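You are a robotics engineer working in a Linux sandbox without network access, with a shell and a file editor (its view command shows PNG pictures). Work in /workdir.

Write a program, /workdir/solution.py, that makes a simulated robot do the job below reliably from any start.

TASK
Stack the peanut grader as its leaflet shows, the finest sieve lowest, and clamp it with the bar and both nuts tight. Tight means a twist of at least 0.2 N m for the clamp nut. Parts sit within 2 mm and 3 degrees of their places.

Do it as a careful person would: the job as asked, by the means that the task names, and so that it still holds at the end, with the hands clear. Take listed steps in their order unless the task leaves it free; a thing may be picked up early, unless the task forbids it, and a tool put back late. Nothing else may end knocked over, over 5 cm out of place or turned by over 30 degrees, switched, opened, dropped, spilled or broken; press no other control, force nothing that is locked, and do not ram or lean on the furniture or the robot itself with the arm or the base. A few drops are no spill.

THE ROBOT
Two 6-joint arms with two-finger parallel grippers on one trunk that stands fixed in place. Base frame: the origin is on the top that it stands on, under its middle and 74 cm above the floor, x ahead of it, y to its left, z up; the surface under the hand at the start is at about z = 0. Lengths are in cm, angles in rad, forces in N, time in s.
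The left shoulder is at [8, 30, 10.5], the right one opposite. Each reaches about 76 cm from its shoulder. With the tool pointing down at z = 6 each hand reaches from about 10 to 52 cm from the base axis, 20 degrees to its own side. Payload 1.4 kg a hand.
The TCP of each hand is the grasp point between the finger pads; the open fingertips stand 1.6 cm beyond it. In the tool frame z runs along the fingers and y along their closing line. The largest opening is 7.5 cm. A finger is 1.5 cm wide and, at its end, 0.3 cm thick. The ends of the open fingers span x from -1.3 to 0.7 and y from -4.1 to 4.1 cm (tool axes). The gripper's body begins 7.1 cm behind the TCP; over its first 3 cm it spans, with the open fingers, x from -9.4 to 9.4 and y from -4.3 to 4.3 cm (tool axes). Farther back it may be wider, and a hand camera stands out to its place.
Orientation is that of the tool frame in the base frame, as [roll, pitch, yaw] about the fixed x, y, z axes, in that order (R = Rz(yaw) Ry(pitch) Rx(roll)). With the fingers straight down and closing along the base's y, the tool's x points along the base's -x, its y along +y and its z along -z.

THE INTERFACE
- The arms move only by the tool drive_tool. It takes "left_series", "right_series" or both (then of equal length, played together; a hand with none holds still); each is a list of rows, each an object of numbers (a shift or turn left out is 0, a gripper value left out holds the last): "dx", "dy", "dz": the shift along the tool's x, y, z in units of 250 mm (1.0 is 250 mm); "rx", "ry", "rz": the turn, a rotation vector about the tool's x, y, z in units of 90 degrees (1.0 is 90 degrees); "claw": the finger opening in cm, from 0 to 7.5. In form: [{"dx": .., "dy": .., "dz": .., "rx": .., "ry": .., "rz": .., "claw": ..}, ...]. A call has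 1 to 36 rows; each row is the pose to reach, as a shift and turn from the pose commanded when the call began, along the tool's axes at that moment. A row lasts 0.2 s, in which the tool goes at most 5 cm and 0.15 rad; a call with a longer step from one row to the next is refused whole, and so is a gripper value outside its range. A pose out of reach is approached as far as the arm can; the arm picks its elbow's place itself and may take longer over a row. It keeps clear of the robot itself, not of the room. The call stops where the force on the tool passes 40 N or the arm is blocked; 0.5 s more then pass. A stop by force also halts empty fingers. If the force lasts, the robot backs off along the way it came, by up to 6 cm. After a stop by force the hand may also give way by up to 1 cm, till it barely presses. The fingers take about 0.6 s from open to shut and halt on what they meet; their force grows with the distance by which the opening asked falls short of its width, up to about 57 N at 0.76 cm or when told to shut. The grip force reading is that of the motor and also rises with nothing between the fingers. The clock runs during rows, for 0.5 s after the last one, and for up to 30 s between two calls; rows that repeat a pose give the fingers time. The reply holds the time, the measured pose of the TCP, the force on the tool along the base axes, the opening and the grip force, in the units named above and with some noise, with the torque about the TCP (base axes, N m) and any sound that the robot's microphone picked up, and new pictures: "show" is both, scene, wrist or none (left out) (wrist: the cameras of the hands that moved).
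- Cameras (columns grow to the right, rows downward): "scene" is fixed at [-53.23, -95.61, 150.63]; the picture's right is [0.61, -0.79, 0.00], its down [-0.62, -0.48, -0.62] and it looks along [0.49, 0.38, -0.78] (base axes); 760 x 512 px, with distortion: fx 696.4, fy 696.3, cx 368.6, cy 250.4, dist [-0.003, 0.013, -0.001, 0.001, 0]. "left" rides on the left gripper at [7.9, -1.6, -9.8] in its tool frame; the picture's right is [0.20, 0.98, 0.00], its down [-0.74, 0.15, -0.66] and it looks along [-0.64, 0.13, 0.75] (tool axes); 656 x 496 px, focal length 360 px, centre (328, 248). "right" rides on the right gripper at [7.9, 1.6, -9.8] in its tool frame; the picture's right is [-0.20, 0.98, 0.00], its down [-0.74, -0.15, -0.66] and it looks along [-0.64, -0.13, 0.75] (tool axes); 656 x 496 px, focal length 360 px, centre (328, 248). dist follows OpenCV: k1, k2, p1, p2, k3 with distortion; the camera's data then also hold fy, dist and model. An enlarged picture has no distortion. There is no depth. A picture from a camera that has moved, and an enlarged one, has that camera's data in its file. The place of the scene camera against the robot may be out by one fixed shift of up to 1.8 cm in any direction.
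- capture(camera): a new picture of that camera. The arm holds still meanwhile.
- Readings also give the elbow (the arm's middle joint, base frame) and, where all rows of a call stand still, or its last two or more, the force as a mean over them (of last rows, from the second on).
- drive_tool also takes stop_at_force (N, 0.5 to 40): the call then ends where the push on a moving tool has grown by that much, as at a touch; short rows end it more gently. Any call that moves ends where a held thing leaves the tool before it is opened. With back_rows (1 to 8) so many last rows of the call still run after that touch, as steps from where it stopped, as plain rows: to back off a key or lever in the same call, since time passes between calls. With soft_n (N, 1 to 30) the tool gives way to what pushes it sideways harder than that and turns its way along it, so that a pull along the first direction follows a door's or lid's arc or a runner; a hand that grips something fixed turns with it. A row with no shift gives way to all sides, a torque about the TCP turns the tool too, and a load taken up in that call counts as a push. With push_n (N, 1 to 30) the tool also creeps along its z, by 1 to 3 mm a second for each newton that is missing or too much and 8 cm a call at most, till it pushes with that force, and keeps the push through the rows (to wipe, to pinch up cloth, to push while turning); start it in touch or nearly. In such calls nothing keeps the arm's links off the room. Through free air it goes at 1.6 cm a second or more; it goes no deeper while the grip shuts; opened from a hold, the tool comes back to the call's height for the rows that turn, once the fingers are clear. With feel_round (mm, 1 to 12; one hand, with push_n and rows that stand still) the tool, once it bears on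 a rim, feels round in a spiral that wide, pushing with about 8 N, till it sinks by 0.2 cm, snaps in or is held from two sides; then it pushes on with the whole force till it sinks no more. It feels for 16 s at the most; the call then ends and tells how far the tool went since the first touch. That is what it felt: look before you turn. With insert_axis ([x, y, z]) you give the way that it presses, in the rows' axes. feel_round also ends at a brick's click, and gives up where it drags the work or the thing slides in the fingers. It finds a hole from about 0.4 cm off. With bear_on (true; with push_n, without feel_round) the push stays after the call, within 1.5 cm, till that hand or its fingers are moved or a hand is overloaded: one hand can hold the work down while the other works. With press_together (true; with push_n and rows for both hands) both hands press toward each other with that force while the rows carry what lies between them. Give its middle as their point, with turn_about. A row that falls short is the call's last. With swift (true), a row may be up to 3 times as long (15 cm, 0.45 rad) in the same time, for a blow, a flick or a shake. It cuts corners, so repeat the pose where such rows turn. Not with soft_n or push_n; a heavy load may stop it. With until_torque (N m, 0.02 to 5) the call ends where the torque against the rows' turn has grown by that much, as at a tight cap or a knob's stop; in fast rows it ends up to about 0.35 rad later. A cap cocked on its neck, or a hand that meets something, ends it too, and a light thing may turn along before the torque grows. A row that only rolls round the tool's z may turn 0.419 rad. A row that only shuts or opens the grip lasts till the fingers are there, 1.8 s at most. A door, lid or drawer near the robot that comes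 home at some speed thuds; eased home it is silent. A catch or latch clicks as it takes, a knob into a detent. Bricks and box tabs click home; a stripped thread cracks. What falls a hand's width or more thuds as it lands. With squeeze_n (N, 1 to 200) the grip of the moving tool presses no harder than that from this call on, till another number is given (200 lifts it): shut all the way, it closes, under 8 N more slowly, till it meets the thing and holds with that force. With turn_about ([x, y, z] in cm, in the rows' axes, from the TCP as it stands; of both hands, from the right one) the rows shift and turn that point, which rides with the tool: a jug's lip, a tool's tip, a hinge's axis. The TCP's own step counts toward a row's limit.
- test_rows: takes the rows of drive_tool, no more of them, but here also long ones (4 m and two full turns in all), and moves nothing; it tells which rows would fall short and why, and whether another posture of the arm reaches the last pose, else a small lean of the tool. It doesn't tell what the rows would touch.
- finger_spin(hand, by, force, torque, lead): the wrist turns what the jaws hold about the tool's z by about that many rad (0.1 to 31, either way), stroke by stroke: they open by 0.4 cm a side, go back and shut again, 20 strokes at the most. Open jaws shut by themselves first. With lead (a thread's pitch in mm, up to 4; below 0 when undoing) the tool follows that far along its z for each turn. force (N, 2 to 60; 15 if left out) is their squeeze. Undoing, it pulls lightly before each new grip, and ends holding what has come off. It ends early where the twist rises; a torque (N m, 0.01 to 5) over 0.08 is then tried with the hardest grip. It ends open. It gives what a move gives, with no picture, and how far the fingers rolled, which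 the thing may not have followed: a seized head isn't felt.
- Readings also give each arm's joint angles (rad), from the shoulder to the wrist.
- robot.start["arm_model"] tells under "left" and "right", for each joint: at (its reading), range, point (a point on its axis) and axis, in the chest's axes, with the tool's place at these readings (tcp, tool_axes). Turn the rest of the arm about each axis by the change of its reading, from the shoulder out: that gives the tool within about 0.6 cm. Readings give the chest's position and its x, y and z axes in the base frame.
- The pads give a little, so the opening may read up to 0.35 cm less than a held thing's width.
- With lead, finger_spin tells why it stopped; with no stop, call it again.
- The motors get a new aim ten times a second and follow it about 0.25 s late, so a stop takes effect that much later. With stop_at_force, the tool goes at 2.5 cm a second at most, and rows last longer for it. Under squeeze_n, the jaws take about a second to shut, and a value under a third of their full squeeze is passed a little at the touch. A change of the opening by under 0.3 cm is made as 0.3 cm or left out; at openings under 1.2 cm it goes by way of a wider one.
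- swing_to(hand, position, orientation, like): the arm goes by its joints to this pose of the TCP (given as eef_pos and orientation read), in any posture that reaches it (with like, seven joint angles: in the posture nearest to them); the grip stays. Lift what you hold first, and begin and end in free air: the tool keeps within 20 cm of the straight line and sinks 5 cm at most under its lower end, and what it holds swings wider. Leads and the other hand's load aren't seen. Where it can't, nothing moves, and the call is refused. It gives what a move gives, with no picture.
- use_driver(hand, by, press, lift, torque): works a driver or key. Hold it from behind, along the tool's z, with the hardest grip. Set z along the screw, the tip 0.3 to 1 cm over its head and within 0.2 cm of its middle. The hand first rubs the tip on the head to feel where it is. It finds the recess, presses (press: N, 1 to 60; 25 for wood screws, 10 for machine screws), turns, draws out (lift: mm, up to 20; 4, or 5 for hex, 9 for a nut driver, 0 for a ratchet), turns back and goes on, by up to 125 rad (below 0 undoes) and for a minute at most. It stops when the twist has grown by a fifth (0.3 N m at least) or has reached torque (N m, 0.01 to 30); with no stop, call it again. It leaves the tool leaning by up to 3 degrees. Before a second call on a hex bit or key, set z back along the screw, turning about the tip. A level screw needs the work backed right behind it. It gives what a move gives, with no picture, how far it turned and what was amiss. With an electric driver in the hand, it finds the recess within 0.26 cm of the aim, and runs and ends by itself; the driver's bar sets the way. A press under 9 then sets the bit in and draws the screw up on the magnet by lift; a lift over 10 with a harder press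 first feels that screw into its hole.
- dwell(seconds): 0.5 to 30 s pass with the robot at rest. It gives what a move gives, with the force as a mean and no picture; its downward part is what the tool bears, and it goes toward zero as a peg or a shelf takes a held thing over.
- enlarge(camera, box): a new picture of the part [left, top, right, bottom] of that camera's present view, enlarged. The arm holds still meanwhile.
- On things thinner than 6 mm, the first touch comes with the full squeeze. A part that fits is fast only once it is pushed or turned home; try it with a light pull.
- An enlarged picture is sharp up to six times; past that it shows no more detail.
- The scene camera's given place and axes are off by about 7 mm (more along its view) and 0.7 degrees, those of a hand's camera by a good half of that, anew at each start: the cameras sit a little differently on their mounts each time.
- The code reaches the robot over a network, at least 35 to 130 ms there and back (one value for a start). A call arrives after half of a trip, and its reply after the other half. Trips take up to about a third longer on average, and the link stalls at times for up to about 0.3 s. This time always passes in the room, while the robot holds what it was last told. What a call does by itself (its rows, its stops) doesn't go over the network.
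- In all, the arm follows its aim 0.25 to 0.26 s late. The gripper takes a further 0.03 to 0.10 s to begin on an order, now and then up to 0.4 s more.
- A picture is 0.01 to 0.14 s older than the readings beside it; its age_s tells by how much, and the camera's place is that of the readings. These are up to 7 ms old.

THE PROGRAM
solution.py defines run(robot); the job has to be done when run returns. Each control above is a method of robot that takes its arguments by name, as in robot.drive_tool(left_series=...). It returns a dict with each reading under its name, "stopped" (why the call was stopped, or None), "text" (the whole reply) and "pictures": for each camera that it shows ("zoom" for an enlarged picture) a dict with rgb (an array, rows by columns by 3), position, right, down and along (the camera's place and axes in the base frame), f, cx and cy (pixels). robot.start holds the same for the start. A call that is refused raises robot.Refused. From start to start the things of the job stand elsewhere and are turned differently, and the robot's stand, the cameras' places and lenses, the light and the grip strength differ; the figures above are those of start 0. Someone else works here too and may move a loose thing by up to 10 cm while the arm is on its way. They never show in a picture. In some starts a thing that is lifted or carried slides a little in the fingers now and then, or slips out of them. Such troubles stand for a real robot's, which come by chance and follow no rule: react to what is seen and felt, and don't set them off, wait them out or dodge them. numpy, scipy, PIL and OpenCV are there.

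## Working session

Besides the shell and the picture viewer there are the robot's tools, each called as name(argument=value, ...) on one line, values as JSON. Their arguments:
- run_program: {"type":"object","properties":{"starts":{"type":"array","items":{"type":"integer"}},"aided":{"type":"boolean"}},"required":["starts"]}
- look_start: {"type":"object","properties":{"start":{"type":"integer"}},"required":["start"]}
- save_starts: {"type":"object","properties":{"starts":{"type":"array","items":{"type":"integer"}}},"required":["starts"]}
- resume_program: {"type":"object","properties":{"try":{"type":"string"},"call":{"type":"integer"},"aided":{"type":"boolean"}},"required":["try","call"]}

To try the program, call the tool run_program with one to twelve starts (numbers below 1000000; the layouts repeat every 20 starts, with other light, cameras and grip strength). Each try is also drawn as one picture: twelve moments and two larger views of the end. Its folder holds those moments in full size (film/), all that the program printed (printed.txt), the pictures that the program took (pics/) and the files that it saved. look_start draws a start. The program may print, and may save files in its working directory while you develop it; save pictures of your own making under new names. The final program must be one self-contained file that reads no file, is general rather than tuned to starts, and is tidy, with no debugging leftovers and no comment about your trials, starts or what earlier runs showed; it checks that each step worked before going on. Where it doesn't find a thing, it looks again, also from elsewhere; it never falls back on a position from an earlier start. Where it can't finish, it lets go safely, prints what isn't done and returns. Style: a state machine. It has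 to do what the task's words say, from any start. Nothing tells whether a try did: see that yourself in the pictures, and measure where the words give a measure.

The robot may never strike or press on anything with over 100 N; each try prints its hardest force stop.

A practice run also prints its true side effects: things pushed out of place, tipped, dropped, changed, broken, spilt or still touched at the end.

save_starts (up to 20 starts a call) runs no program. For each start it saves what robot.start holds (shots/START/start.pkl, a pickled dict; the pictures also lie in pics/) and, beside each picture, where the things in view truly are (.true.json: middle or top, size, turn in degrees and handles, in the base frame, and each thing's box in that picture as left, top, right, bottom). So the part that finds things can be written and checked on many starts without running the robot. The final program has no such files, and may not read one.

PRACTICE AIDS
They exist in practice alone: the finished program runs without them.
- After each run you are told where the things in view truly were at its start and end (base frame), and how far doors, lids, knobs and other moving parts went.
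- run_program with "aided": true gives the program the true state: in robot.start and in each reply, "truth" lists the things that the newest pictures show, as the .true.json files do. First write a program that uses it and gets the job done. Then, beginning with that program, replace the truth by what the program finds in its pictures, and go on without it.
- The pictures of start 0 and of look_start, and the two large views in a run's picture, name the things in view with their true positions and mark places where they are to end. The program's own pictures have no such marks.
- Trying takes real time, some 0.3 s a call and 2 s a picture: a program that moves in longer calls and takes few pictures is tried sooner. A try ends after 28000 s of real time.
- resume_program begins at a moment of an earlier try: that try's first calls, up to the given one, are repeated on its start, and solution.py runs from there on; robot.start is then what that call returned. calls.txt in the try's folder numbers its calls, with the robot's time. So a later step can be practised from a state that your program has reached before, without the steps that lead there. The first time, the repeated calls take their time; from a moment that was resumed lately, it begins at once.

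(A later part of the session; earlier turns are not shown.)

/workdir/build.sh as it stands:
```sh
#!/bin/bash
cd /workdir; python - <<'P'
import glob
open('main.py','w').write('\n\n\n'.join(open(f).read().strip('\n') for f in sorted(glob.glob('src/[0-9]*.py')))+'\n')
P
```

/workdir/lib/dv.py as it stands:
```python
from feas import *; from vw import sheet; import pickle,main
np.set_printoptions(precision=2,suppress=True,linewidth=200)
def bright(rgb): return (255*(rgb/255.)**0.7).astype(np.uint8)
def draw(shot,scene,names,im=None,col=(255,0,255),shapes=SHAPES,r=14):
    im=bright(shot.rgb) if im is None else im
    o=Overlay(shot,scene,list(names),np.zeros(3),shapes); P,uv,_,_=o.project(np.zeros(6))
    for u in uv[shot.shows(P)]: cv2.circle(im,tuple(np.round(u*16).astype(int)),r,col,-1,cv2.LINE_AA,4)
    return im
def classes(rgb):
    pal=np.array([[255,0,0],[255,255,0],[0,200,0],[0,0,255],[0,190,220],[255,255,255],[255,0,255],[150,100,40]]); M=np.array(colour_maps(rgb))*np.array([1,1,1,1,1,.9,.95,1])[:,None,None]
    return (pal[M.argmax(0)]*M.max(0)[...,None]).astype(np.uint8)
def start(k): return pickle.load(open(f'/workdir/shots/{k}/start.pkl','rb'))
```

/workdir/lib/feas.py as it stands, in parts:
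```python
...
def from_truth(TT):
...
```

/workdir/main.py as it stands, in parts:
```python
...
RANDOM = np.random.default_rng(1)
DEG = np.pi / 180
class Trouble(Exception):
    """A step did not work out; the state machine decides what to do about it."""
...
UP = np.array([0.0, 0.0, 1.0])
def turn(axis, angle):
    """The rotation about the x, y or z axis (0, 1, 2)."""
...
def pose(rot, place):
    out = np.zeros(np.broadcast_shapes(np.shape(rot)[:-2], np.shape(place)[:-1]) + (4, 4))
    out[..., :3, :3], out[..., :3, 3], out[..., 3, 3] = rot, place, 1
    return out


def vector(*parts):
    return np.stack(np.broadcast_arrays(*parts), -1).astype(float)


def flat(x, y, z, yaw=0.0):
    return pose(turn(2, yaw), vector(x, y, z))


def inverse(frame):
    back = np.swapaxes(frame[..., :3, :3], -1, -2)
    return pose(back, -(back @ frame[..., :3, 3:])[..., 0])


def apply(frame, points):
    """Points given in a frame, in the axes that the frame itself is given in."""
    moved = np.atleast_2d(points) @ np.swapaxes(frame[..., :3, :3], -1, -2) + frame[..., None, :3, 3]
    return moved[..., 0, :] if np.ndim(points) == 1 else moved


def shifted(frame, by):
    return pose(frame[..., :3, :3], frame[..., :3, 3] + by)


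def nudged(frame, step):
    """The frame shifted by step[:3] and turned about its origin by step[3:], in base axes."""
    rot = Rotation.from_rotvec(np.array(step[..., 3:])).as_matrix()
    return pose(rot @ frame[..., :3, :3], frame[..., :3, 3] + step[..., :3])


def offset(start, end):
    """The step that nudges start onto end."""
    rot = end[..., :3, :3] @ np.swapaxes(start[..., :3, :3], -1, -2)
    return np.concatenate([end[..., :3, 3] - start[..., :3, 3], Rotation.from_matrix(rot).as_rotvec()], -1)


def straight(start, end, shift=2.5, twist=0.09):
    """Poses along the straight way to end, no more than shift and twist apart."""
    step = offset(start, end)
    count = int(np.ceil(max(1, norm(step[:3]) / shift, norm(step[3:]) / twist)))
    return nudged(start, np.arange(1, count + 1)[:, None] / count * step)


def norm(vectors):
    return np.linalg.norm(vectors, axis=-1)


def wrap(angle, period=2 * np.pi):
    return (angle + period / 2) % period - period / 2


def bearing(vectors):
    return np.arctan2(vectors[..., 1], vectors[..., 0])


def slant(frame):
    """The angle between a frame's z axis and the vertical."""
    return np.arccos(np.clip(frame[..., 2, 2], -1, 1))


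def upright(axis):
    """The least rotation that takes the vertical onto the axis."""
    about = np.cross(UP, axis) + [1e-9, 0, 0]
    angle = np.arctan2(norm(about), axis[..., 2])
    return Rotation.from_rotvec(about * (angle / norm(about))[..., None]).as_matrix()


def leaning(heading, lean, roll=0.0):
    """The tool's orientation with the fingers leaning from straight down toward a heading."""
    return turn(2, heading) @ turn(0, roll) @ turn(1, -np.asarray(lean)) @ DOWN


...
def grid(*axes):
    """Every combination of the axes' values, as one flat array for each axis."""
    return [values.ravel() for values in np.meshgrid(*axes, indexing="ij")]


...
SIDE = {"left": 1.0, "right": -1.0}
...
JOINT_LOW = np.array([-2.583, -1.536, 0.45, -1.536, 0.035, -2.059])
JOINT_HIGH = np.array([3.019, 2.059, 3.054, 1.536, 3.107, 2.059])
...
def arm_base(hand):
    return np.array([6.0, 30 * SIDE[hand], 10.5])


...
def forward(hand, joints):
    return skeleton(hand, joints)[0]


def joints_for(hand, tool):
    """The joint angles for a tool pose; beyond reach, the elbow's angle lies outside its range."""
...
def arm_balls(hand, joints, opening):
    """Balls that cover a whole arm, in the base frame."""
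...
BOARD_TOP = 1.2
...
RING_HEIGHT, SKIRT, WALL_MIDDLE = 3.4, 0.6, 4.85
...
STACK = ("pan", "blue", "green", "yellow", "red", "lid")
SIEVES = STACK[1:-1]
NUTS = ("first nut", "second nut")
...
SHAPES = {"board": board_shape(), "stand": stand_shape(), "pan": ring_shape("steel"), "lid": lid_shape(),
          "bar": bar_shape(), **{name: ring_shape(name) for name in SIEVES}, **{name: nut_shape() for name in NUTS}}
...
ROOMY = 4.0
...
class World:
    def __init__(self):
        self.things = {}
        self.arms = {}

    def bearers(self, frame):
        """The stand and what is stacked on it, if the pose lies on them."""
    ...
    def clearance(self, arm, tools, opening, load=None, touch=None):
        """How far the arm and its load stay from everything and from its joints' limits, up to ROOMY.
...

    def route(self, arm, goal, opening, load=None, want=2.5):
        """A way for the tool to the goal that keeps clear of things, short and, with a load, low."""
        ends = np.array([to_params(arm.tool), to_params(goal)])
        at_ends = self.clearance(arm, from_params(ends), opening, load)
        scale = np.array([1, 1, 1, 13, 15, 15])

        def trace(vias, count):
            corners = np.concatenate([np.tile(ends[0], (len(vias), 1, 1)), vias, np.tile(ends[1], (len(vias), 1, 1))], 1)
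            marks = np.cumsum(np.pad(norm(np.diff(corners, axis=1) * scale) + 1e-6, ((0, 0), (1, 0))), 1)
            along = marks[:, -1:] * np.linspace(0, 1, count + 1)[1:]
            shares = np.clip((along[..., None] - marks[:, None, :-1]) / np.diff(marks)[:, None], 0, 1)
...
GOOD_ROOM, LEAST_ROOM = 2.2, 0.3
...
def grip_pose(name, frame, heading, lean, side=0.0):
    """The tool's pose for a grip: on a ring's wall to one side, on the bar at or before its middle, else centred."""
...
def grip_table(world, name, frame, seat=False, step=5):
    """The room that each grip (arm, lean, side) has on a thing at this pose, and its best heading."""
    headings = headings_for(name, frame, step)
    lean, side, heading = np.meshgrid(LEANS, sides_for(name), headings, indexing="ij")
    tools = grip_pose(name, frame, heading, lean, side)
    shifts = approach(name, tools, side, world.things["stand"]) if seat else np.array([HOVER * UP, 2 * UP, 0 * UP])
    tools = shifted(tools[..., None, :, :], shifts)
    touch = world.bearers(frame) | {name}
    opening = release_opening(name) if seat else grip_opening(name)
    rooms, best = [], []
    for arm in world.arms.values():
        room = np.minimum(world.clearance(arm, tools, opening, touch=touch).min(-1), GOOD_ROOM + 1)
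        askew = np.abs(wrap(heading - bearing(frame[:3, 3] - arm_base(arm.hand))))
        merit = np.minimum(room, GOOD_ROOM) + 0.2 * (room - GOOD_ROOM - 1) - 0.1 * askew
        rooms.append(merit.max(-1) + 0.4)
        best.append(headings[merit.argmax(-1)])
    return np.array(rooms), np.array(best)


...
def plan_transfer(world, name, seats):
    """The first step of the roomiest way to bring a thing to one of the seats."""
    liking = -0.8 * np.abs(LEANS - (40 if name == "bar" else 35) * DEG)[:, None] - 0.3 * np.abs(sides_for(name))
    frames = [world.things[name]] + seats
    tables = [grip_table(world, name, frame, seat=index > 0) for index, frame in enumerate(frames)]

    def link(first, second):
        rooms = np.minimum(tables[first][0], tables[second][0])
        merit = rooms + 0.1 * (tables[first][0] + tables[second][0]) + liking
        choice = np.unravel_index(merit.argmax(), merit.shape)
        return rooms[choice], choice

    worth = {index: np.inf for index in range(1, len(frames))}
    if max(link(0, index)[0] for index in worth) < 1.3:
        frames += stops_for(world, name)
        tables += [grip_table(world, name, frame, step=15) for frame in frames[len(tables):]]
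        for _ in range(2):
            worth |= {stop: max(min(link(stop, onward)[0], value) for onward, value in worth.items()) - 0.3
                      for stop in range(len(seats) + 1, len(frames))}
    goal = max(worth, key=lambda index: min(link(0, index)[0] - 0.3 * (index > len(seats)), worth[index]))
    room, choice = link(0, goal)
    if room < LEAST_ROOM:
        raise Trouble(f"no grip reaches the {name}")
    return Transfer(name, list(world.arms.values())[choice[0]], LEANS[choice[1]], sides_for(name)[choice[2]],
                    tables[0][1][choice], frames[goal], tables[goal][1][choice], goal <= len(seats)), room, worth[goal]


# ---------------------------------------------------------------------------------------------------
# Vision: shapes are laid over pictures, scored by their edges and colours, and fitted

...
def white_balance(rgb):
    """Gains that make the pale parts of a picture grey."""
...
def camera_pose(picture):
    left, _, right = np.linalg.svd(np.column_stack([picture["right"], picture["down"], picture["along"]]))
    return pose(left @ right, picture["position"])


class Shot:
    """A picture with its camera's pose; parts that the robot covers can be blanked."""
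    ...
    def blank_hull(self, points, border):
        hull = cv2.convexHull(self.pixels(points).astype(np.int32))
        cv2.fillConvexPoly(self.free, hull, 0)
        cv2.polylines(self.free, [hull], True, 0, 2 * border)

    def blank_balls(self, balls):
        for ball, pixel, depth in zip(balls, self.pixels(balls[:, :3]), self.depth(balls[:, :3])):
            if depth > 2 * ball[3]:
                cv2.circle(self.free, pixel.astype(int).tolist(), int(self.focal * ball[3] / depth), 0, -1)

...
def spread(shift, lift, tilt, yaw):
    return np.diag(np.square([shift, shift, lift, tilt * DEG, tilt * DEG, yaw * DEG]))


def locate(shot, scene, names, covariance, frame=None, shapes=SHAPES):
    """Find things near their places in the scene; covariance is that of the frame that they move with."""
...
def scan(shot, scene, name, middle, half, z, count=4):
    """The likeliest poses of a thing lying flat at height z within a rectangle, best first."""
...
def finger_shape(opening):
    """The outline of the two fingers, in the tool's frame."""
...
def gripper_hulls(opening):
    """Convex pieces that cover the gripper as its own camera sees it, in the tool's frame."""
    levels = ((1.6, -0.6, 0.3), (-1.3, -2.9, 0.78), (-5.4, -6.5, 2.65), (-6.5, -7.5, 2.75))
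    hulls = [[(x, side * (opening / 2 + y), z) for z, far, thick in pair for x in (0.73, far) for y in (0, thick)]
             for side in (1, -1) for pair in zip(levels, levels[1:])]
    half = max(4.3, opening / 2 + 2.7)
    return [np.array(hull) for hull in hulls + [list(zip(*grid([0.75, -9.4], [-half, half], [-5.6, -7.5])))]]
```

```bash
cd /workdir/src; cat > 60_arm.py <<'E'
# ---------------------------------------------------------------------------------------------------
# Driving the arms

FRICTION = np.array([0.006, 0.022, 0.02, 0.026, 0.019, 0.017])
SQUEEZE = 200


class Arm:
    """One arm. Its joints are soft, so commands lead the wanted angles by what friction holds back."""

    def __init__(self, robot, hand):
        self.robot, self.hand, self.reply = robot, hand, robot.start
        picture = robot.start["pictures"][hand]
        self.given_mount = inverse(self.reading) @ camera_pose(picture)
        self.mount, self.offsets = self.given_mount, np.zeros(6)
        self.gains = white_balance(picture["rgb"])
        self.lag = np.array([-FRICTION, FRICTION])
        self.command = None
        self.load = None

    @property
    def reading(self):
        rot = Rotation.from_euler("xyz", self.reply[self.hand + "_orientation"]).as_matrix()
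        return pose(rot, self.reply[self.hand + "_eef_pos"])

    @property
    def joints(self):
        return joints_for(self.hand, self.reading)

    @property
    def tool(self):
        """Where the tool truly is, as far as the calibration knows."""
        return forward(self.hand, self.joints + self.offsets)

    @property
    def opening(self):
        return self.reply[self.hand + "_opening"]

    def commanded(self):
        """The commanded pose; where that is unknown, the arm is first told to stay as it is."""
        if self.command is None:
            here, keys = self.reading, ("_eef_pos", "_orientation", "_joint angles")
            position, orientation, like = (list(self.reply[self.hand + key]) for key in keys)
            try:
                self.reply = self.robot.swing_to(hand=self.hand, position=position, orientation=orientation, like=like)
            except self.robot.Refused:
                pass
            self.command = here
        return self.command

    def send(self, commands, claw=None, **options):
        ends = [self.commanded()] + list(commands)
        commands = np.concatenate([straight(start, end, 4.5, 0.14) for start, end in zip(ends, ends[1:])])
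        for first in range(0, len(commands), 36):
            batch = commands[first:first + 36]
            steps = offset(np.eye(4), inverse(self.command) @ batch) / ([25] * 3 + [np.pi / 2] * 3)
            rows = [dict(zip(("dx", "dy", "dz", "rx", "ry", "rz"), step.tolist())) for step in steps]
            if claw is not None:
                rows[0]["claw"] = float(claw)
            self.reply = self.robot.drive_tool(**{self.hand + "_series": rows}, **options)
            self.command = batch[-1]
            if self.reply["stopped"] or "out of reach" in self.reply["text"]:
                self.command = None
                raise Trouble(f"the {self.hand} hand was stopped ({self.reply['stopped'] or 'out of reach'})")

    def follow(self, tools, free=True):
        """Move through true tool poses. In free air, the friction is learnt from where the joints come to rest."""
        push = joints_for(self.hand, self.commanded()) - self.joints
        held, run, commands = self.joints, np.zeros(6), []
        for aim in joints_for(self.hand, np.asarray(tools)) - self.offsets:
            change = np.where(np.abs(aim - held) > 0.0015, aim - held, 0)
            push = np.where(change == 0, 0.5 * push, np.where(change > 0, self.lag[1], self.lag[0]))
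            run, held = np.where(run * change > 0, run, 0) + change, held + change
            commands.append(np.clip(held + push, JOINT_LOW + 0.01, JOINT_HIGH - 0.01))
        self.send(forward(self.hand, np.array(commands + commands[-1:] * 2)))
        if free:
            if norm(self.tool[:3, 3] - tools[-1][:3, 3]) > 2.0:
                raise Trouble(f"the {self.hand} hand is held back")
            observed = commands[-1] - self.joints
            for lag, sign in zip(self.lag, (-1, 1)):
                sound = (sign * run > 0.012) & (np.abs(observed - sign * FRICTION) < FRICTION)
                lag[sound] += 0.5 * (observed - lag)[sound]

    def line(self, goal, shift=1.5, free=True):
        self.follow(straight(self.tool, goal, shift), free)

    def settle(self, goal, tolerance=0.07, tries=5):
        """Creep up on a pose in free air."""
        aim = joints_for(self.hand, goal) - self.offsets
        for _ in range(tries):
            error = offset(self.tool, goal)
            if norm(error[:3]) < tolerance and norm(error[3:]) < tolerance / 9:
                break
            short = aim - self.joints
            push = joints_for(self.hand, self.commanded()) - self.joints
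            lag = np.where(short > 0, self.lag[1], self.lag[0])
            push = np.where(np.abs(short) > 0.0012, np.where(push / lag > 0.7, push, 0.8 * lag) + short, 0.6 * push)
            self.send([forward(self.hand, self.joints + push)] * 2)

    def relax(self):
        """Stop pushing: command the pose that the arm has."""
        self.send([self.reading])

    def open(self, opening):
        if abs(self.opening - opening) > 0.25:
            self.send([self.commanded()] * 2, claw=opening, squeeze_n=SQUEEZE)

    def shut(self, squeeze=SQUEEZE):
        self.send([self.commanded()] * 2, claw=0, squeeze_n=squeeze)

    def shot(self, picture, masked=True):
        tool = self.tool
        shot = Shot(picture, tool @ self.mount, self.gains)
        shot.arm, shot.joints = self, self.joints
        for hull in gripper_hulls(self.opening) if masked else ():
            shot.blank_hull(apply(tool, hull), 5)
        return shot

    def look(self):
        self.send([self.commanded()], show="wrist")
        return self.shot(self.reply["pictures"][self.hand])


class Calibration:
    """A Kalman filter over each arm's joint offsets and camera mount, and the stand's place and turn."""

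    def __init__(self, world):
        self.world = world
        self.state = np.zeros(27)
        self.covariance = np.diag(np.square(([0.03] * 6 + [0.35] * 3 + [0.009] * 3) * 2 + [1, 1, 1]))

    @staticmethod
    def part(arm):
        return slice(0, 12) if arm.hand == "left" else slice(12, 24)

    def tool(self, shot, state):
        return forward(shot.arm.hand, shot.joints + state[..., self.part(shot.arm)][..., :6])

    def camera(self, shot, state):
        return self.tool(shot, state) @ nudged(shot.arm.given_mount, state[..., self.part(shot.arm)][..., 6:])

    @staticmethod
    def stand(state):
        return flat(state[..., 24], state[..., 25], BOARD_TOP, state[..., 26])

    def reset_stand(self, frame, shift, yaw):
        """Start anew from a guess at the stand's pose."""
        self.state[24:] = *frame[:2, 3], bearing(frame[:3, 0])
        self.covariance[24:], self.covariance[:, 24:] = 0, 0
        self.covariance[24:, 24:] = np.diag(np.square([shift, shift, yaw]))
        self.publish()

    def linearised(self, shot, expected, seen, state):
        """The misfit between a frame that the state expects and the camera saw, its slopes, and the joints' play."""
        states = state + 1e-5 * np.vstack([np.zeros(27), np.eye(27)])
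        misfits = offset(expected(states), self.camera(shot, states) @ inverse(shot.camera) @ seen)
        slopes = (misfits[1:] - misfits[0]).T / 1e-5
        joints = slopes[:, self.part(shot.arm)][:, :6]
        return misfits[0], slopes, joints @ joints.T * 0.003 ** 2 + spread(0.04, 0.04, 0.15, 0.15)

    def doubt(self, shot):
        """The covariance of the stand's pose as a shot would show it."""
        _, slopes, play = self.linearised(shot, self.stand, self.stand(self.state), self.state)
        return slopes @ self.covariance @ slopes.T + play

    def observe(self, shot, expected, fit):
        state = self.state
        for _ in range(3):
            misfit, slopes, play = self.linearised(shot, expected, fit.frame, state)
            gain = self.covariance @ slopes.T @ np.linalg.inv(slopes @ self.covariance @ slopes.T + play + 2 * fit.covariance)
            state = self.state - gain @ (misfit + slopes @ (self.state - state))
        self.state, self.covariance = state, self.covariance - gain @ slopes @ self.covariance
        self.publish()

    def publish(self):
        world = self.world
        for arm in world.arms.values():
            own = self.state[self.part(arm)]
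            arm.offsets, arm.mount = own[:6], nudged(arm.given_mount, own[6:])
        if "stand" in world.things:
            change = self.stand(self.state) @ inverse(world.things["stand"])
            for name in ["stand"] + world.built:
                world.things[name] = change @ world.things[name]
E
python - <<'E'
s=open('30_world.py').read()
s=s.replace('''        self.things = {}
        self.arms = {}
''','''        self.things = {}
        self.built = []
        self.arms = {}
''')
s=s.replace('''    def route(self, arm, goal, opening, load=None, want=2.5):
        """A way for the tool to the goal that keeps clear of things, short and, with a load, low."""
''','''    def route(self, arm, goal, want):
        """A way for the tool to the goal that keeps clear of things, short and, with a load, low."""
        opening, load = arm.opening, arm.load
''')
open('30_world.py','w').write(s)
s=open('40_plans.py').read()
s=s.replace('''        askew = np.abs(''','''        if seat and name in NUTS:
            room = np.min([np.roll(room, back, -1) for back in range(13)], axis=0)
        askew = np.abs(''')
s=s.replace(", goal <= len(seats)), room, worth[goal]",", goal <= len(seats))")
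s+='''

def stroke_arc(world, arm, nut, leans):
    """The lean and the first and last heading of the longest stroke that turns a nut down."""
    headings = np.arange(-165, 166, 5) * DEG
    lean, heading = np.meshgrid(leans, headings, indexing="ij")
    tools = grip_pose(NUTS[0], nut, heading, lean)
    rooms = np.min([world.clearance(arm, shifted(tools, rise * UP), 4.2, touch=set(world.things)) for rise in (0, 1.5)], 0)
    best = -np.inf, None
    for row, room in zip(leans, rooms):
        for count in range(5, 25):
            least = np.lib.stride_tricks.sliding_window_view(room, count).min(1)
            start = least.argmax()
            merit = 3 * min(least[start], 1.6) + 0.2 * least[start] + 0.12 * count - 3 * abs(row - 35 * DEG)
            if least[start] > LEAST_ROOM and merit > best[0]:
                best = merit, (row, headings[start + count - 1], headings[start])
    return best


def view_poses(world, arm, target, nearest, farthest, opening):
    """Tool poses with room to spare from which the hand's camera has a point in view below the fingers."""
    count = 1500
    radial = bearing(target - arm_base(arm.hand))
    rot = leaning(radial + RANDOM.uniform(-1.6, 1.6, count), RANDOM.uniform(-10, 50, count) * DEG,
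                  RANDOM.uniform(-0.3, 0.3, count))
    rays = vector(RANDOM.uniform(-0.25, 0.25, count), RANDOM.uniform(-0.38, -0.15, count), 1)
    within = apply(arm.mount, rays * RANDOM.uniform(nearest, farthest, (count, 1)))
    tools = pose(rot, target - (rot @ within[..., None])[..., 0])
    return tools[(world.clearance(arm, tools, opening) > 3.5) & (tools[:, 2, 3] > 9)]


def rest_pose(world, arm, height=18.0):
    """A pose out of the other arm's way, swung as far outward as there is room."""
    swing = SIDE[arm.hand] * np.array([45, 35, 25, 15, 5, 0, -10]) * DEG
    tools = pose(leaning(swing, (height - 3) * 1.2 * DEG), arm_base(arm.hand) + vector(30 * np.cos(swing), 30 * np.sin(swing), height - 10.5))
    return tools[np.argmax(np.minimum(world.clearance(arm, tools, 2.4), 3.0))]
'''
open('40_plans.py','w').write(s)
E
cat > 70_eyes.py <<'E'
# ---------------------------------------------------------------------------------------------------
# Finding and measuring things

PARTS = STACK + ("bar",) + NUTS
WORK_MIDDLE, WORK_HALF = (35.0, 0.0), (28.0, 49.0)


def is_sound(fit, matched=0.45, seen=0.2):
    return fit.matched > matched and fit.seen > seen and fit.evidence > 0.55 * fit.seen


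def best_of(fits):
    return max(fits, key=lambda fit: fit.evidence + 0.5 * fit.matched * fit.seen, default=None)


class Eyes:
    """Keeps the world's things up to date from the three cameras."""

    def __init__(self, robot, world):
        self.robot, self.world = robot, world
        self.calibration = Calibration(world)
        picture = robot.start["pictures"]["scene"]
        self.scene_camera, self.scene_gains = camera_pose(picture), white_balance(picture["rgb"])
        self.empty_places = []

    def scene_shot(self, picture):
        shot = Shot(picture, self.scene_camera, self.scene_gains)
        for arm in self.world.arms.values():
            shot.blank_balls(arm_balls(arm.hand, arm.joints + arm.offsets, arm.opening))
        return shot

    def overview(self):
        """The work area from the scene camera, put together from four enlarged pictures."""
        whole = self.robot.start["pictures"]["scene"]
        size = np.array(whole["rgb"].shape[1::-1])
        corners = np.column_stack(grid([6, 62], self.middle()[1] + np.array([-50, 50]), [0, 5]))
        pixels = np.clip(Shot(whole, self.scene_camera, self.scene_gains).pixels(corners), 0, size)
        tile = size * np.clip((np.ptp(pixels, axis=0) / size).max(), 0.4, 1) / 2
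        middle = np.clip((pixels.min(0) + pixels.max(0)) / 2, tile, size - tile)
        tiles = [[self.robot.enlarge(camera="scene", box=np.r_[corner, corner + tile].tolist())["pictures"]["zoom"]
                  for corner in (middle + tile * [column, row] for column in (-1, 0))] for row in (-1, 0)]
        rgb = np.vstack([np.hstack([picture["rgb"] for picture in row]) for row in tiles])
        return self.scene_shot(tiles[0][0] | {"rgb": rgb})

    def middle(self):
        return self.world.things["board"][:2, 3] if "board" in self.world.things else WORK_MIDDLE

    def calibrate_mount(self, arm, picture):
        shapes = {"fingers": finger_shape(arm.opening)}
        shot = arm.shot(picture, masked=False)
        fit = locate(shot, {"fingers": arm.tool}, ["fingers"], spread(0.45, 0.45, 0.7, 0.7), shapes=shapes)
        if fit.matched > 0.5:
            self.calibration.observe(shot, lambda state: self.calibration.tool(shot, state), fit)

    def guess_stand(self, shot):
        """A first idea of board and stand from the scene camera; tells how clear the stand was."""
        things = self.world.things
        things.pop("stand", None)
        fit = None
        for name, middle, half, z in (("board", WORK_MIDDLE, (14, 35), 0), ("stand", None, (14, 28), BOARD_TOP)):
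            guesses = scan(shot, things, name, middle or self.middle(), half, z)
            fit = best_of(locate(shot, things | {name: frame}, [name], spread(1.2, 0.01, 0.2, 4)) for frame in guesses)
            if fit is None:
                raise Trouble(f"the {name} is not in sight")
            things[name] = fit.frame
        self.calibration.reset_stand(fit.frame, 2.5, 4 * DEG)
        return fit

    def see_stand(self, shot, skip=()):
        """Find the stand, with what is built on it, where it is expected, and learn from it."""
        scene = {name: frame for name, frame in self.world.things.items() if name not in skip}
        names = ["stand"] + [name for name in self.world.built if name not in skip]
        fit = locate(shot, scene | self.carried(shot.arm), names, 2 * self.calibration.doubt(shot) + spread(0.1, 0.05, 0.2, 0.4))
        return fit if is_sound(fit, seen=0.1) else None

    def seek_stand(self, shot):
        """Look for the stand all round the place where it was thought to be."""
        things, calibration = self.world.things, self.calibration
        names = ["stand"] + self.world.built
        fits = []
        for guess in [things["stand"]] + scan(shot, {}, "stand", things["stand"][:2, 3], (14, 14), BOARD_TOP):
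            guess = flat(*guess[:3, 3], bearing(things["stand"][:3, 0]) + wrap(offset(things["stand"], guess)[5], np.pi))
            scene = {name: guess @ inverse(things["stand"]) @ things[name] for name in names}
            for doubt in (spread(1.5, 1.2, 2.5, 5), spread(0.7, 0.7, 2, 3)):
                fits.append(locate(shot, scene | self.carried(shot.arm), names, doubt))
                scene = {name: fits[-1].frame @ inverse(scene["stand"]) @ scene[name] for name in names}
        fit = best_of(fits)
        if not is_sound(fit, 0.55):
            return None
        step = offset(things["stand"], fit.frame)
        if step @ np.linalg.solve(calibration.doubt(shot) + fit.covariance, step) > 30:
            calibration.reset_stand(fit.frame, 3.0, 5 * DEG)
        return fit

    def learn_stand(self, shot, skip=()):
        """Take the stand from a hand camera's shot; gives its fit, in that shot's own axes, or None."""
        fit = self.see_stand(shot, skip) or self.seek_stand(shot)
        if fit is not None:
            self.calibration.observe(shot, self.calibration.stand, fit)
            camera = self.calibration.camera(shot, self.calibration.state)
            fit.frame, shot.camera = camera @ inverse(shot.camera) @ fit.frame, camera
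        return fit

    def refine_board(self, shots, doubt):
        things = self.world.things
        for shot in shots:
            fit = locate(shot, things, ["board"], doubt + spread(0.2, 0.15, 0.15, 0.3))
            if is_sound(fit, 0.4, 0.03):
                things["board"], doubt = flat(*fit.frame[:2, 3], 0, bearing(fit.frame[:3, 0])), fit.covariance

    def align_scene_camera(self, shot):
        """Correct the scene camera's pose by board and stand, which the hands have measured."""
        for doubt in (spread(2.5, 1.0, 0.8, 1.5), spread(0.6, 0.6, 0.5, 0.5)):
            fit = locate(shot, self.world.things, ["board", "stand"], doubt)
            if is_sound(fit, 0.3):
                self.scene_camera = shot.camera = self.world.things["board"] @ inverse(fit.frame) @ shot.camera

    @staticmethod
    def carried(arm):
        return {} if arm.load is None else {arm.load.name: arm.tool @ arm.load.frame}

    def edge_gap(self, frame):
        """How far inside the board's edge a place lies."""
        x, y, _ = apply(inverse(self.world.things["board"]), frame[:3, 3])
        return min(38 - abs(x), 17 - abs(y))

    def resting(self, name, frame):
        """The poses in which a thing may lie at about this place: flat, or leaning on the board's edge."""
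        shape, board, gap = SHAPES[name], self.world.things["board"], self.edge_gap(frame)
        x, y, yaw = *frame[:2, 3], bearing(frame[:3, 0])
        poses = [flat(x, y, BOARD_TOP if gap > -1 else 0, yaw)]
        if -shape.radius < gap < 1.5 and name not in NUTS:
            along, across, _ = apply(inverse(board), frame[:3, 3])
            out = board[:3, 0] * np.sign(along) if 38 - abs(along) < 17 - abs(across) else board[:3, 1] * np.sign(across)
            out = out if shape.round else frame[:3, 0] * np.sign(out @ frame[:3, 0])
            poses.append(pose(upright(UP + 0.2 * out) @ turn(2, yaw), [x, y, 0.19 * shape.radius if shape.round else 1.1]))
        return poses

    def spot(self, name, shots, middle=None, half=WORK_HALF):
        """Search shots for a loose part; gives whether it was found."""
        things = self.world.things
        things.pop(name, None)
        fits = []
        for shot in shots:
            eye = shot.camera[:3, 3]
            for guess in scan(shot, things, name, (WORK_MIDDLE[0], self.middle()[1]) if middle is None else middle, half, 1.0, 3):
                for frame in self.resting(name, guess):
                    slide = (guess[:3, 3] - eye) * (frame[2, 3] - guess[2, 3]) / (guess[2, 3] - eye[2])
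                    doubt = spread(0.2 + 0.1 * SHAPES[name].radius, 0.2, 1 + 3 * (slant(frame) > 0), 0.01 if SHAPES[name].round else 4)
                    fits.append(locate(shot, things | {name: shifted(frame, slide * [1, 1, 0])}, [name], doubt))
        fit = best_of(fit for fit in fits if is_sound(fit, 0.3, 0.3) and self.is_open_place(name, fit.frame))
        if fit is not None:
            things[name] = fit.frame
        return fit is not None

    def is_open_place(self, name, frame):
        """Whether a part can lie here: not inside another, and not where a close look showed none."""
        if any(SHAPES[other].height == SHAPES[name].height and norm(place - frame[:2, 3]) < 2 for other, place in self.empty_places):
            return False
        return all(norm(at[:2, 3] - frame[:2, 3]) > 0.6 * max(SHAPES[other].radius, SHAPES[name].radius)
                   for other, at in self.world.things.items() if other not in (name, "board", "stand", "bar") and name != "bar")

    def measure(self, name, shot):
        """A close look at a part before it is gripped; gives whether it is there."""
        things, shape = self.world.things, SHAPES[name]
        frame = things[name]
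        yaw = 0.01 if shape.round else 4
        guesses = [(frame, spread(0.7, 0.3, 1.0 if slant(frame) < 2 * DEG else 4, yaw))]
        if frame[2, 3] < 2 * BOARD_TOP and self.edge_gap(frame) < shape.radius + 1:
            guesses += [(rest, spread(0.7, 0.3, 4, yaw)) for rest in self.resting(name, frame)]
        fit = best_of(locate(shot, things | {name: guess}, [name], doubt) for guess, doubt in guesses)
        if not is_sound(fit, 0.55, 0.4):
            fit = best_of([fit, locate(shot, things, [name], spread(1.3, 0.8, 7, yaw))])
        if is_sound(fit, 0.45, 0.3):
            things[name] = fit.frame
        return is_sound(fit, 0.45, 0.3)

    def in_hand(self, arm, shot, loose=1.0):
        """Measure how the load lies in the fingers; gives whether it was seen there."""
        name = arm.load.name
        tool = shot.camera @ inverse(arm.mount)
        frame = tool @ arm.load.frame
        pad = apply(tool, np.array([0, 0, 0.8]))
        axes = np.kron(np.eye(2), tool[:3, :3])
        scene = self.world.things | {name: frame}
        fits = []
        for scale in (loose, 4 * loose):
            slack = np.square(np.array([0.15, 0.05, 0.15, 0.8 * DEG, 2 * DEG, 0.8 * DEG]) * scale + [0, 0.03, 0, 0, 0, 0])
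            grip = pose(frame[:3, :3], pad)
            fits.append(locate(shot, scene, [name], axes @ np.diag(slack) @ axes.T, grip))
            fits[-1].frame = fits[-1].frame @ inverse(grip) @ frame
            if is_sound(fits[-1], 0.6):
                break
        fit = best_of(fits)
        if is_sound(fit, 0.4):
            arm.load.frame = inverse(tool) @ fit.frame
        return is_sound(fit, 0.4)
E
cat > 80_job.py <<'E'
# ---------------------------------------------------------------------------------------------------
# The job, as a state machine: each state is a method that gives the next state

NESTING = RING_HEIGHT - SKIRT
WIDTHS = {"lid": (2.2, 3.0), "bar": (1.9, 2.7), **{name: (2.2, 3.1) for name in NUTS},
          **{name: (0.12, 0.9) for name in STACK[:-1]}}


class Job:
    def __init__(self, robot):
        self.robot = robot
        self.world = World()
        self.world.arms = {hand: Arm(robot, hand) for hand in SIDE}
        self.eyes = Eyes(robot, self.world)
        self.shots = []
        self.name = None
        self.plan = None
        self.tight = []
        self.setbacks = {}
        self.calibrated = False

    # ----- shared moves

    def travel(self, arm, goal, want=2.5):
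        self.make_way(arm)
        arm.follow(self.world.route(arm, goal, want))

    def park(self, arm):
        rest = rest_pose(self.world, arm)
        if norm(offset(arm.tool, rest)[:3]) > 6:
            arm.follow(self.world.route(arm, rest, 3.0))

    def make_way(self, arm):
        for other in self.world.arms.values():
            if other is not arm:
                self.park(other)

    def view(self, arm, target, nearest, farthest, merit):
        """Take a picture of a point from the pose that merit likes best; None if the arm can't see it."""
        self.make_way(arm)
        tools = view_poses(self.world, arm, target, nearest, farthest, arm.opening)
        if len(tools) == 0:
            return None
        self.travel(arm, tools[np.argmax(merit(tools))], 3.0)
        return arm.look()

    # ----- getting to know the place

    def survey(self):
        """Find board and stand roughly, and lift the hands above the posts."""
        eyes, pictures = self.eyes, self.robot.start["pictures"]
        for arm in self.world.arms.values():
            eyes.calibrate_mount(arm, pictures[arm.hand])
        eyes.guess_stand(eyes.scene_shot(pictures["scene"]))
        seen = False
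        for arm in self.world.arms.values():
            if norm(arm.tool[:2, 3] - self.world.things["stand"][:2, 3]) < 24:
                seen |= eyes.learn_stand(arm.shot(pictures[arm.hand])) is not None
        for arm in self.world.arms.values():
            arm.open(2.0)
            arm.follow(self.world.route(arm, rest_pose(self.world, arm, 26.0), ROOMY))
        if not seen:
            eyes.guess_stand(eyes.overview())
        return self.calibrate

    def calibrate(self):
        """Let each hand's camera see the stand from several sides, till its joint offsets are known."""
        things = self.world.things
        for arm in self.world.arms.values():
            used = []

            def merit(tools):
                joints = joints_for(arm.hand, tools)
                fresh = np.min([norm(joints - old) for old in used] + [np.full(len(tools), 1.3)], axis=0)
                return fresh - 0.15 * norm(joints - arm.joints) - 9 * (len(used) < 1) * (tools[:, 2, 3] < 24)

            for _ in range(9):
                shot = self.view(arm, things["stand"][:3, 3] + 4 * UP, 22, 38, merit)
                if shot is not None and self.eyes.learn_stand(shot) is not None:
                    used.append(shot.joints)
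                    self.shots.append(shot)
                if len(used) == 4:
                    break
            else:
                raise Trouble(f"the {arm.hand} camera does not find the stand")
        self.calibrated = True
        return self.take_stock

    def take_stock(self):
        """Find the board exactly, and every part that the pictures so far and an overview show."""
        eyes = self.eyes
        for arm in self.world.arms.values():
            self.park(arm)
        for shot in self.shots:
            shot.camera = eyes.calibration.camera(shot, eyes.calibration.state)
        eyes.refine_board(self.shots, spread(2.5, 0.01, 0.01, 1.5))
        overview = eyes.overview()
        eyes.align_scene_camera(overview)
        for name in SIEVES + ("lid", "pan", "bar") + NUTS:
            eyes.spot(name, [overview] + self.shots)
        self.shots = []
        return self.choose
E
cat > 90_run.py <<'E'
def run(robot):
    Job(robot).work()
E
cd ..; ./build.sh; cat > lib/dev.py <<'E'
import sys,time,pickle,copy,traceback; sys.path.insert(0,'/workdir'); sys.path.insert(0,'/workdir/lib')
import main as m; from main import *
from dv import draw,bright,from_truth
np.set_printoptions(precision=2,suppress=True,linewidth=200)
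STD=('t:','stops so far','left_','right_','chest','head pan','right joints allow','left joints allow')
LOG=None
def log(*a):
    global LOG
    if LOG is None: LOG=open('log.txt','w')
    print(*a,file=LOG,flush=True)
class Tap:
    def __init__(s,robot): s.r=robot; s.n=0; s.start=robot.start; s.Refused=robot.Refused; s.truth=robot.start.get('truth'); s.t=0
    def __getattr__(s,k):
        f=getattr(s.r,k)
        def g(**a):
            r=f(**a); s.n+=1; x=[l for l in r['text'].split('\n') if not l.startswith(STD) and l.strip() and 'picture' not in l]; s.truth=r.pop('truth',None) or s.truth; s.t=r.get('t',s.t)
            if k not in('capture','enlarge') and (x or r['stopped']): log(f'      [{s.n} {k}]',r['stopped'],' | '.join(x)[:300])
            return r
        return g
SHOTS=[]
def install(tap):
    init=Shot.__init__
    def shot_init(s,p,c,g):
        init(s,p,c,g); s.id=len(SHOTS); s.call=tap.n; s.truth=tap.truth; SHOTS.append(None)
    Shot.__init__=shot_init
    loc=m.locate
    def locate_(shot,scene,names,cov,frame=None,shapes=SHAPES):
        f=loc(shot,scene,names,cov,frame,shapes); f.shot=shot.id
        if SHOTS[shot.id] is None:
            SHOTS[shot.id]=1; pickle.dump(dict(jpg=cv2.imencode('.png',shot.rgb)[1],f=shot.focal,c=shot.centre+.5,gains=shot.gains,free=np.packbits(shot.free),hand=getattr(getattr(shot,'arm',None),'hand','scene'),truth=shot.truth,call=shot.call,joints=getattr(shot,'joints',None)),open(f's{shot.id}.pkl','wb'))
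        pickle.dump((shot.id,shot.camera,dict(scene),list(names),cov,frame,None if shapes is SHAPES else shapes,copy.copy(f)),open('fits.pkl','ab')); locate_.n+=1
        log(f'        fit {locate_.n-1} s{shot.id} {names[0]}{"+" if len(names)>1 else ""} ev {f.evidence:.2f} m {f.matched:.2f} seen {f.seen:.2f} step {f.step[:3]} {f.step[3:]/DEG}')
        return f
    locate_.n=0; m.locate=locate_
def errors(job,tap,names=None):
    if not tap.truth: return ''
    L=from_truth(tap.truth); out=[]
    for n,T in job.world.things.items():
        if names and n not in names: continue
        c=[L[k] for k in (NUTS if n in NUTS else [n]) if k in L]
        if c:
            e=min((T[:3,3]-x[:3,3] for x in c),key=norm); out.append(f'{n} {e}')
    return ' '.join(out)
E
cat > solution.py <<'E'
import sys; sys.path.insert(0,'/workdir/lib')
from dev import *
def run(robot):
    tap=Tap(robot); install(tap); Job.choose=None; j=Job(tap); st=j.survey
    while st:
        t0=time.process_time(); nm=st.__name__; log(nm); st=st()
        print(nm,tap.n,tap.t,f'cpu {time.process_time()-t0:.0f}',errors(j,tap))
    x=j.eyes.calibration.state
    for k in (0,12): print(x[k:k+6]/DEG,x[k+6:k+9],x[k+9:k+12]/DEG)
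E
```

```text
(no output)
```

run_program(starts=[4,0,15], aided=true)

```text
start 4: the program ran to its end; ended at 67 s after 33 calls; force stops 0; side effects: none; picture: runs/013_start4/film.png
truly, at the start (base frame, cm): grader stand middle [37.0, 0.0, 11.4], turned -90.0 degrees; catch pan middle [20.8, -17.5, 2.9], turned 94.0 degrees; blue sieve middle [51.4, 30.0, 2.9], turned -151.0 degrees; green sieve middle [49.5, -29.6, 2.9], turned -153.0 degrees; yellow sieve middle [21.8, 16.5, 2.9], turned 165.0 degrees; red sieve middle [36.0, 28.2, 2.9], turned -167.0 degrees; grader lid middle [26.7, -35.6, 2.6], turned 82.0 degrees; clamp bar middle [19.8, -4.2, 1.8], turned -43.0 degrees; clamp nut middle [21.9, 30.2, 1.9], turned 135.0 degrees; clamp nut middle [46.2, -16.4, 1.9], turned 38.0 degrees; peanut grader board middle [37.0, 0.0, 0.6], turned -90.0 degrees; peanut grader leaflet middle [64.2, 0.0, 13.3], turned -90.0 degrees
truly, at the end (base frame, cm): grader stand middle [37.0, 0.0, 11.4], turned -90.0 degrees; catch pan middle [20.8, -17.5, 2.9], turned 94.0 degrees; blue sieve middle [51.4, 30.0, 2.9], turned -151.0 degrees; green sieve middle [49.5, -29.6, 2.9], turned -153.0 degrees; yellow sieve middle [21.8, 16.5, 2.9], turned 165.0 degrees; red sieve middle [36.0, 28.2, 2.9], turned -167.0 degrees; grader lid middle [26.7, -35.6, 2.6], turned 82.0 degrees; clamp bar middle [19.8, -4.2, 1.8], turned -43.0 degrees; clamp nut middle [21.9, 30.2, 1.9], turned 135.0 degrees; clamp nut middle [46.2, -16.4, 1.9], turned 38.0 degrees
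survey 10 13.8 cpu 2 stand [-2.57 -1.86 -0.05]
calibrate 28 58.9 cpu 2 board [-2.84 -1.47  0.  ] stand [ 0.48  0.01 -0.05]
take_stock 33 66.2 cpu 10 stand [ 0.48  0.01 -0.05] blue [ 4.86  3.95 -0.93] green [ 0.25 -0.02  0.12] yellow [ 0.67  1.19 -0.31] red [ 0.97  0.47 -0.22] lid [0.29 0.09 0.04] pan [ 0.46  0.04 -0.07] bar [ 0.62 -0.04 -0.19] first nut [ 0.27 -0.03 -0.1 ] second nut [0.69 0.22 0.11]
[-0.55  0.47  0.06 -0.34 -0.19  1.22] [ 0.78 -0.32  0.05] [-0.03  0.27  0.1 ]
[-1.22 -0.13  0.07 -0.24 -1.34  3.43] [-0.18  0.02  0.15] [-0.78 -0.32  0.22]

start 0: the program ran to its end; ended at 62 s after 29 calls; force stops 0; side effects: none; picture: runs/013_start0/film.png
truly, at the start (base frame, cm): grader stand middle [35.7, -25.6, 11.4], turned -92.0 degrees; catch pan middle [26.8, -42.5, 2.9], turned -91.0 degrees; blue sieve middle [47.1, 1.8, 2.9], turned -96.0 degrees; green sieve middle [42.5, -58.5, 2.9], turned 142.0 degrees; yellow sieve middle [27.4, -8.5, 2.9], turned -91.0 degrees; red sieve middle [30.2, 4.9, 2.9], turned -91.0 degrees; grader lid middle [25.9, -58.3, 2.6], turned 142.0 degrees; clamp bar middle [23.1, -25.5, 1.8], turned -91.0 degrees; clamp nut middle [19.5, 1.8, 1.9], turned 116.0 degrees; clamp nut middle [35.3, -40.9, 1.9], turned -165.0 degrees; peanut grader board middle [35.6, -25.7, 0.6], turned -91.0 degrees; peanut grader leaflet middle [64.2, -30.0, 13.3], turned -90.0 degrees
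truly, at the end (base frame, cm): grader stand middle [35.7, -25.6, 11.4], turned -92.0 degrees; catch pan middle [26.8, -42.5, 2.9], turned -91.0 degrees; blue sieve middle [47.1, 1.8, 2.9], turned -96.0 degrees; green sieve middle [42.5, -58.5, 2.9], turned 142.0 degrees; yellow sieve middle [27.4, -8.5, 2.9], turned -91.0 degrees; red sieve middle [30.2, 4.9, 2.9], turned -91.0 degrees; grader lid middle [25.9, -58.3, 2.6], turned 142.0 degrees; clamp bar middle [23.1, -25.5, 1.8], turned -91.0 degrees; clamp nut middle [19.5, 1.8, 1.9], turned 116.0 degrees; clamp nut middle [35.3, -40.9, 1.9], turned -165.0 degrees; peanut grader board middle [35.6, -25.7, 0.6], turned -91.0 degrees; peanut grader leaflet middle [64.2, -30.0, 13.3], turned -90.0 degrees
survey 6 13.7 cpu 1 board [-1.83 -2.04 -0.  ] stand [ 1.23  0.16 -0.05]
calibrate 24 55.6 cpu 2 board [-1.83 -2.04 -0.  ] stand [ 1.07  0.25 -0.05]
take_stock 29 61.2 cpu 10 board [0.98 0.32 0.  ] stand [ 1.07  0.25 -0.05] blue [ 1.06  0.42 -0.06] green [ 1.28 -0.41 -0.19] yellow [ 1.22  0.12 -0.01] red [ 1.02  0.4  -0.05] lid [1.17 0.36 0.05] pan [ 25.02 -10.72  -0.68] bar [1.32 0.51 0.05] first nut [ 1.09  0.39 -0.  ] second nut [ 1.19  0.23 -0.02]
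[-0.06  0.34 -0.1  -1.48  0.88 -0.31] [ 0.41 -0.04 -0.12] [-0.38  0.15  0.08]
[ 0.04 -0.   -0.39 -2.36 -0.92 -1.19] [ 1.01 -0.15 -0.21] [-0.08 -0.5   0.12]

start 15: the program ran to its end; ended at 65 s after 29 calls; force stops 0; side effects: none; picture: runs/013_start15/film.png
truly, at the start (base frame, cm): grader stand middle [39.6, -11.8, 11.4], turned -51.0 degrees; catch pan middle [20.8, -18.5, 2.9], turned 179.0 degrees; blue sieve middle [44.3, 35.7, 2.9], turned 150.0 degrees; green sieve middle [50.1, -33.9, 2.9], turned -3.0 degrees; yellow sieve middle [23.8, 15.7, 2.9], turned -180.0 degrees; red sieve middle [38.2, 12.5, 2.9], turned 174.0 degrees; grader lid middle [24.0, -31.2, 2.6], turned -163.0 degrees; clamp bar middle [23.2, -0.9, 1.8], turned -90.0 degrees; clamp nut middle [48.0, 13.5, 1.9], turned -39.0 degrees; clamp nut middle [41.0, -29.4, 1.9], turned 105.0 degrees; peanut grader board middle [35.7, -0.8, 0.6], turned -90.0 degrees; peanut grader leaflet middle [64.5, 2.0, 13.3], turned -90.0 degrees
truly, at the end (base frame, cm): grader stand middle [39.6, -11.8, 11.4], turned -51.0 degrees; catch pan middle [20.8, -18.5, 2.9], turned 179.0 degrees; blue sieve middle [44.3, 35.7, 2.9], turned 150.0 degrees; green sieve middle [50.1, -33.9, 2.9], turned -3.0 degrees; yellow sieve middle [23.8, 15.7, 2.9], turned -180.0 degrees; red sieve middle [38.2, 12.5, 2.9], turned 174.0 degrees; grader lid middle [24.0, -31.2, 2.6], turned -163.0 degrees; clamp bar middle [23.2, -0.9, 1.8], turned -90.0 degrees; clamp nut middle [48.0, 13.5, 1.9], turned -39.0 degrees; clamp nut middle [41.0, -29.4, 1.9], turned 105.0 degrees
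survey 6 14.3 cpu 1 stand [-0.35  0.44 -0.05]
calibrate 24 58.5 cpu 2 board [0.34 1.15 0.  ] stand [ 0.26 -1.33 -0.05]
take_stock 29 63.7 cpu 10 stand [ 0.26 -1.33 -0.05] blue [ 3.1   0.17 -0.03] green [-0.49 -1.49 -0.18] yellow [ 1.53 -0.3  -0.08] red [ 1.37 -1.01 -0.05] lid [-0.68 -0.65 -0.02] pan [15.7  53.94 -0.24] bar [ 0.7  -0.39 -0.03] first nut [ 1.41 -1.39 -0.01] second nut [ 0.49 -2.25  0.41]
[ 1.29  0.72 -0.75 -2.99 -0.52  4.52] [ 0.02 -0.16 -0.04] [ 0.37 -0.   -0.24]
[-2.53 -0.15  0.43  0.6  -0.7  -0.83] [ 0.11 -0.1  -0.63] [ 0.15  0.2  -0.08]
```

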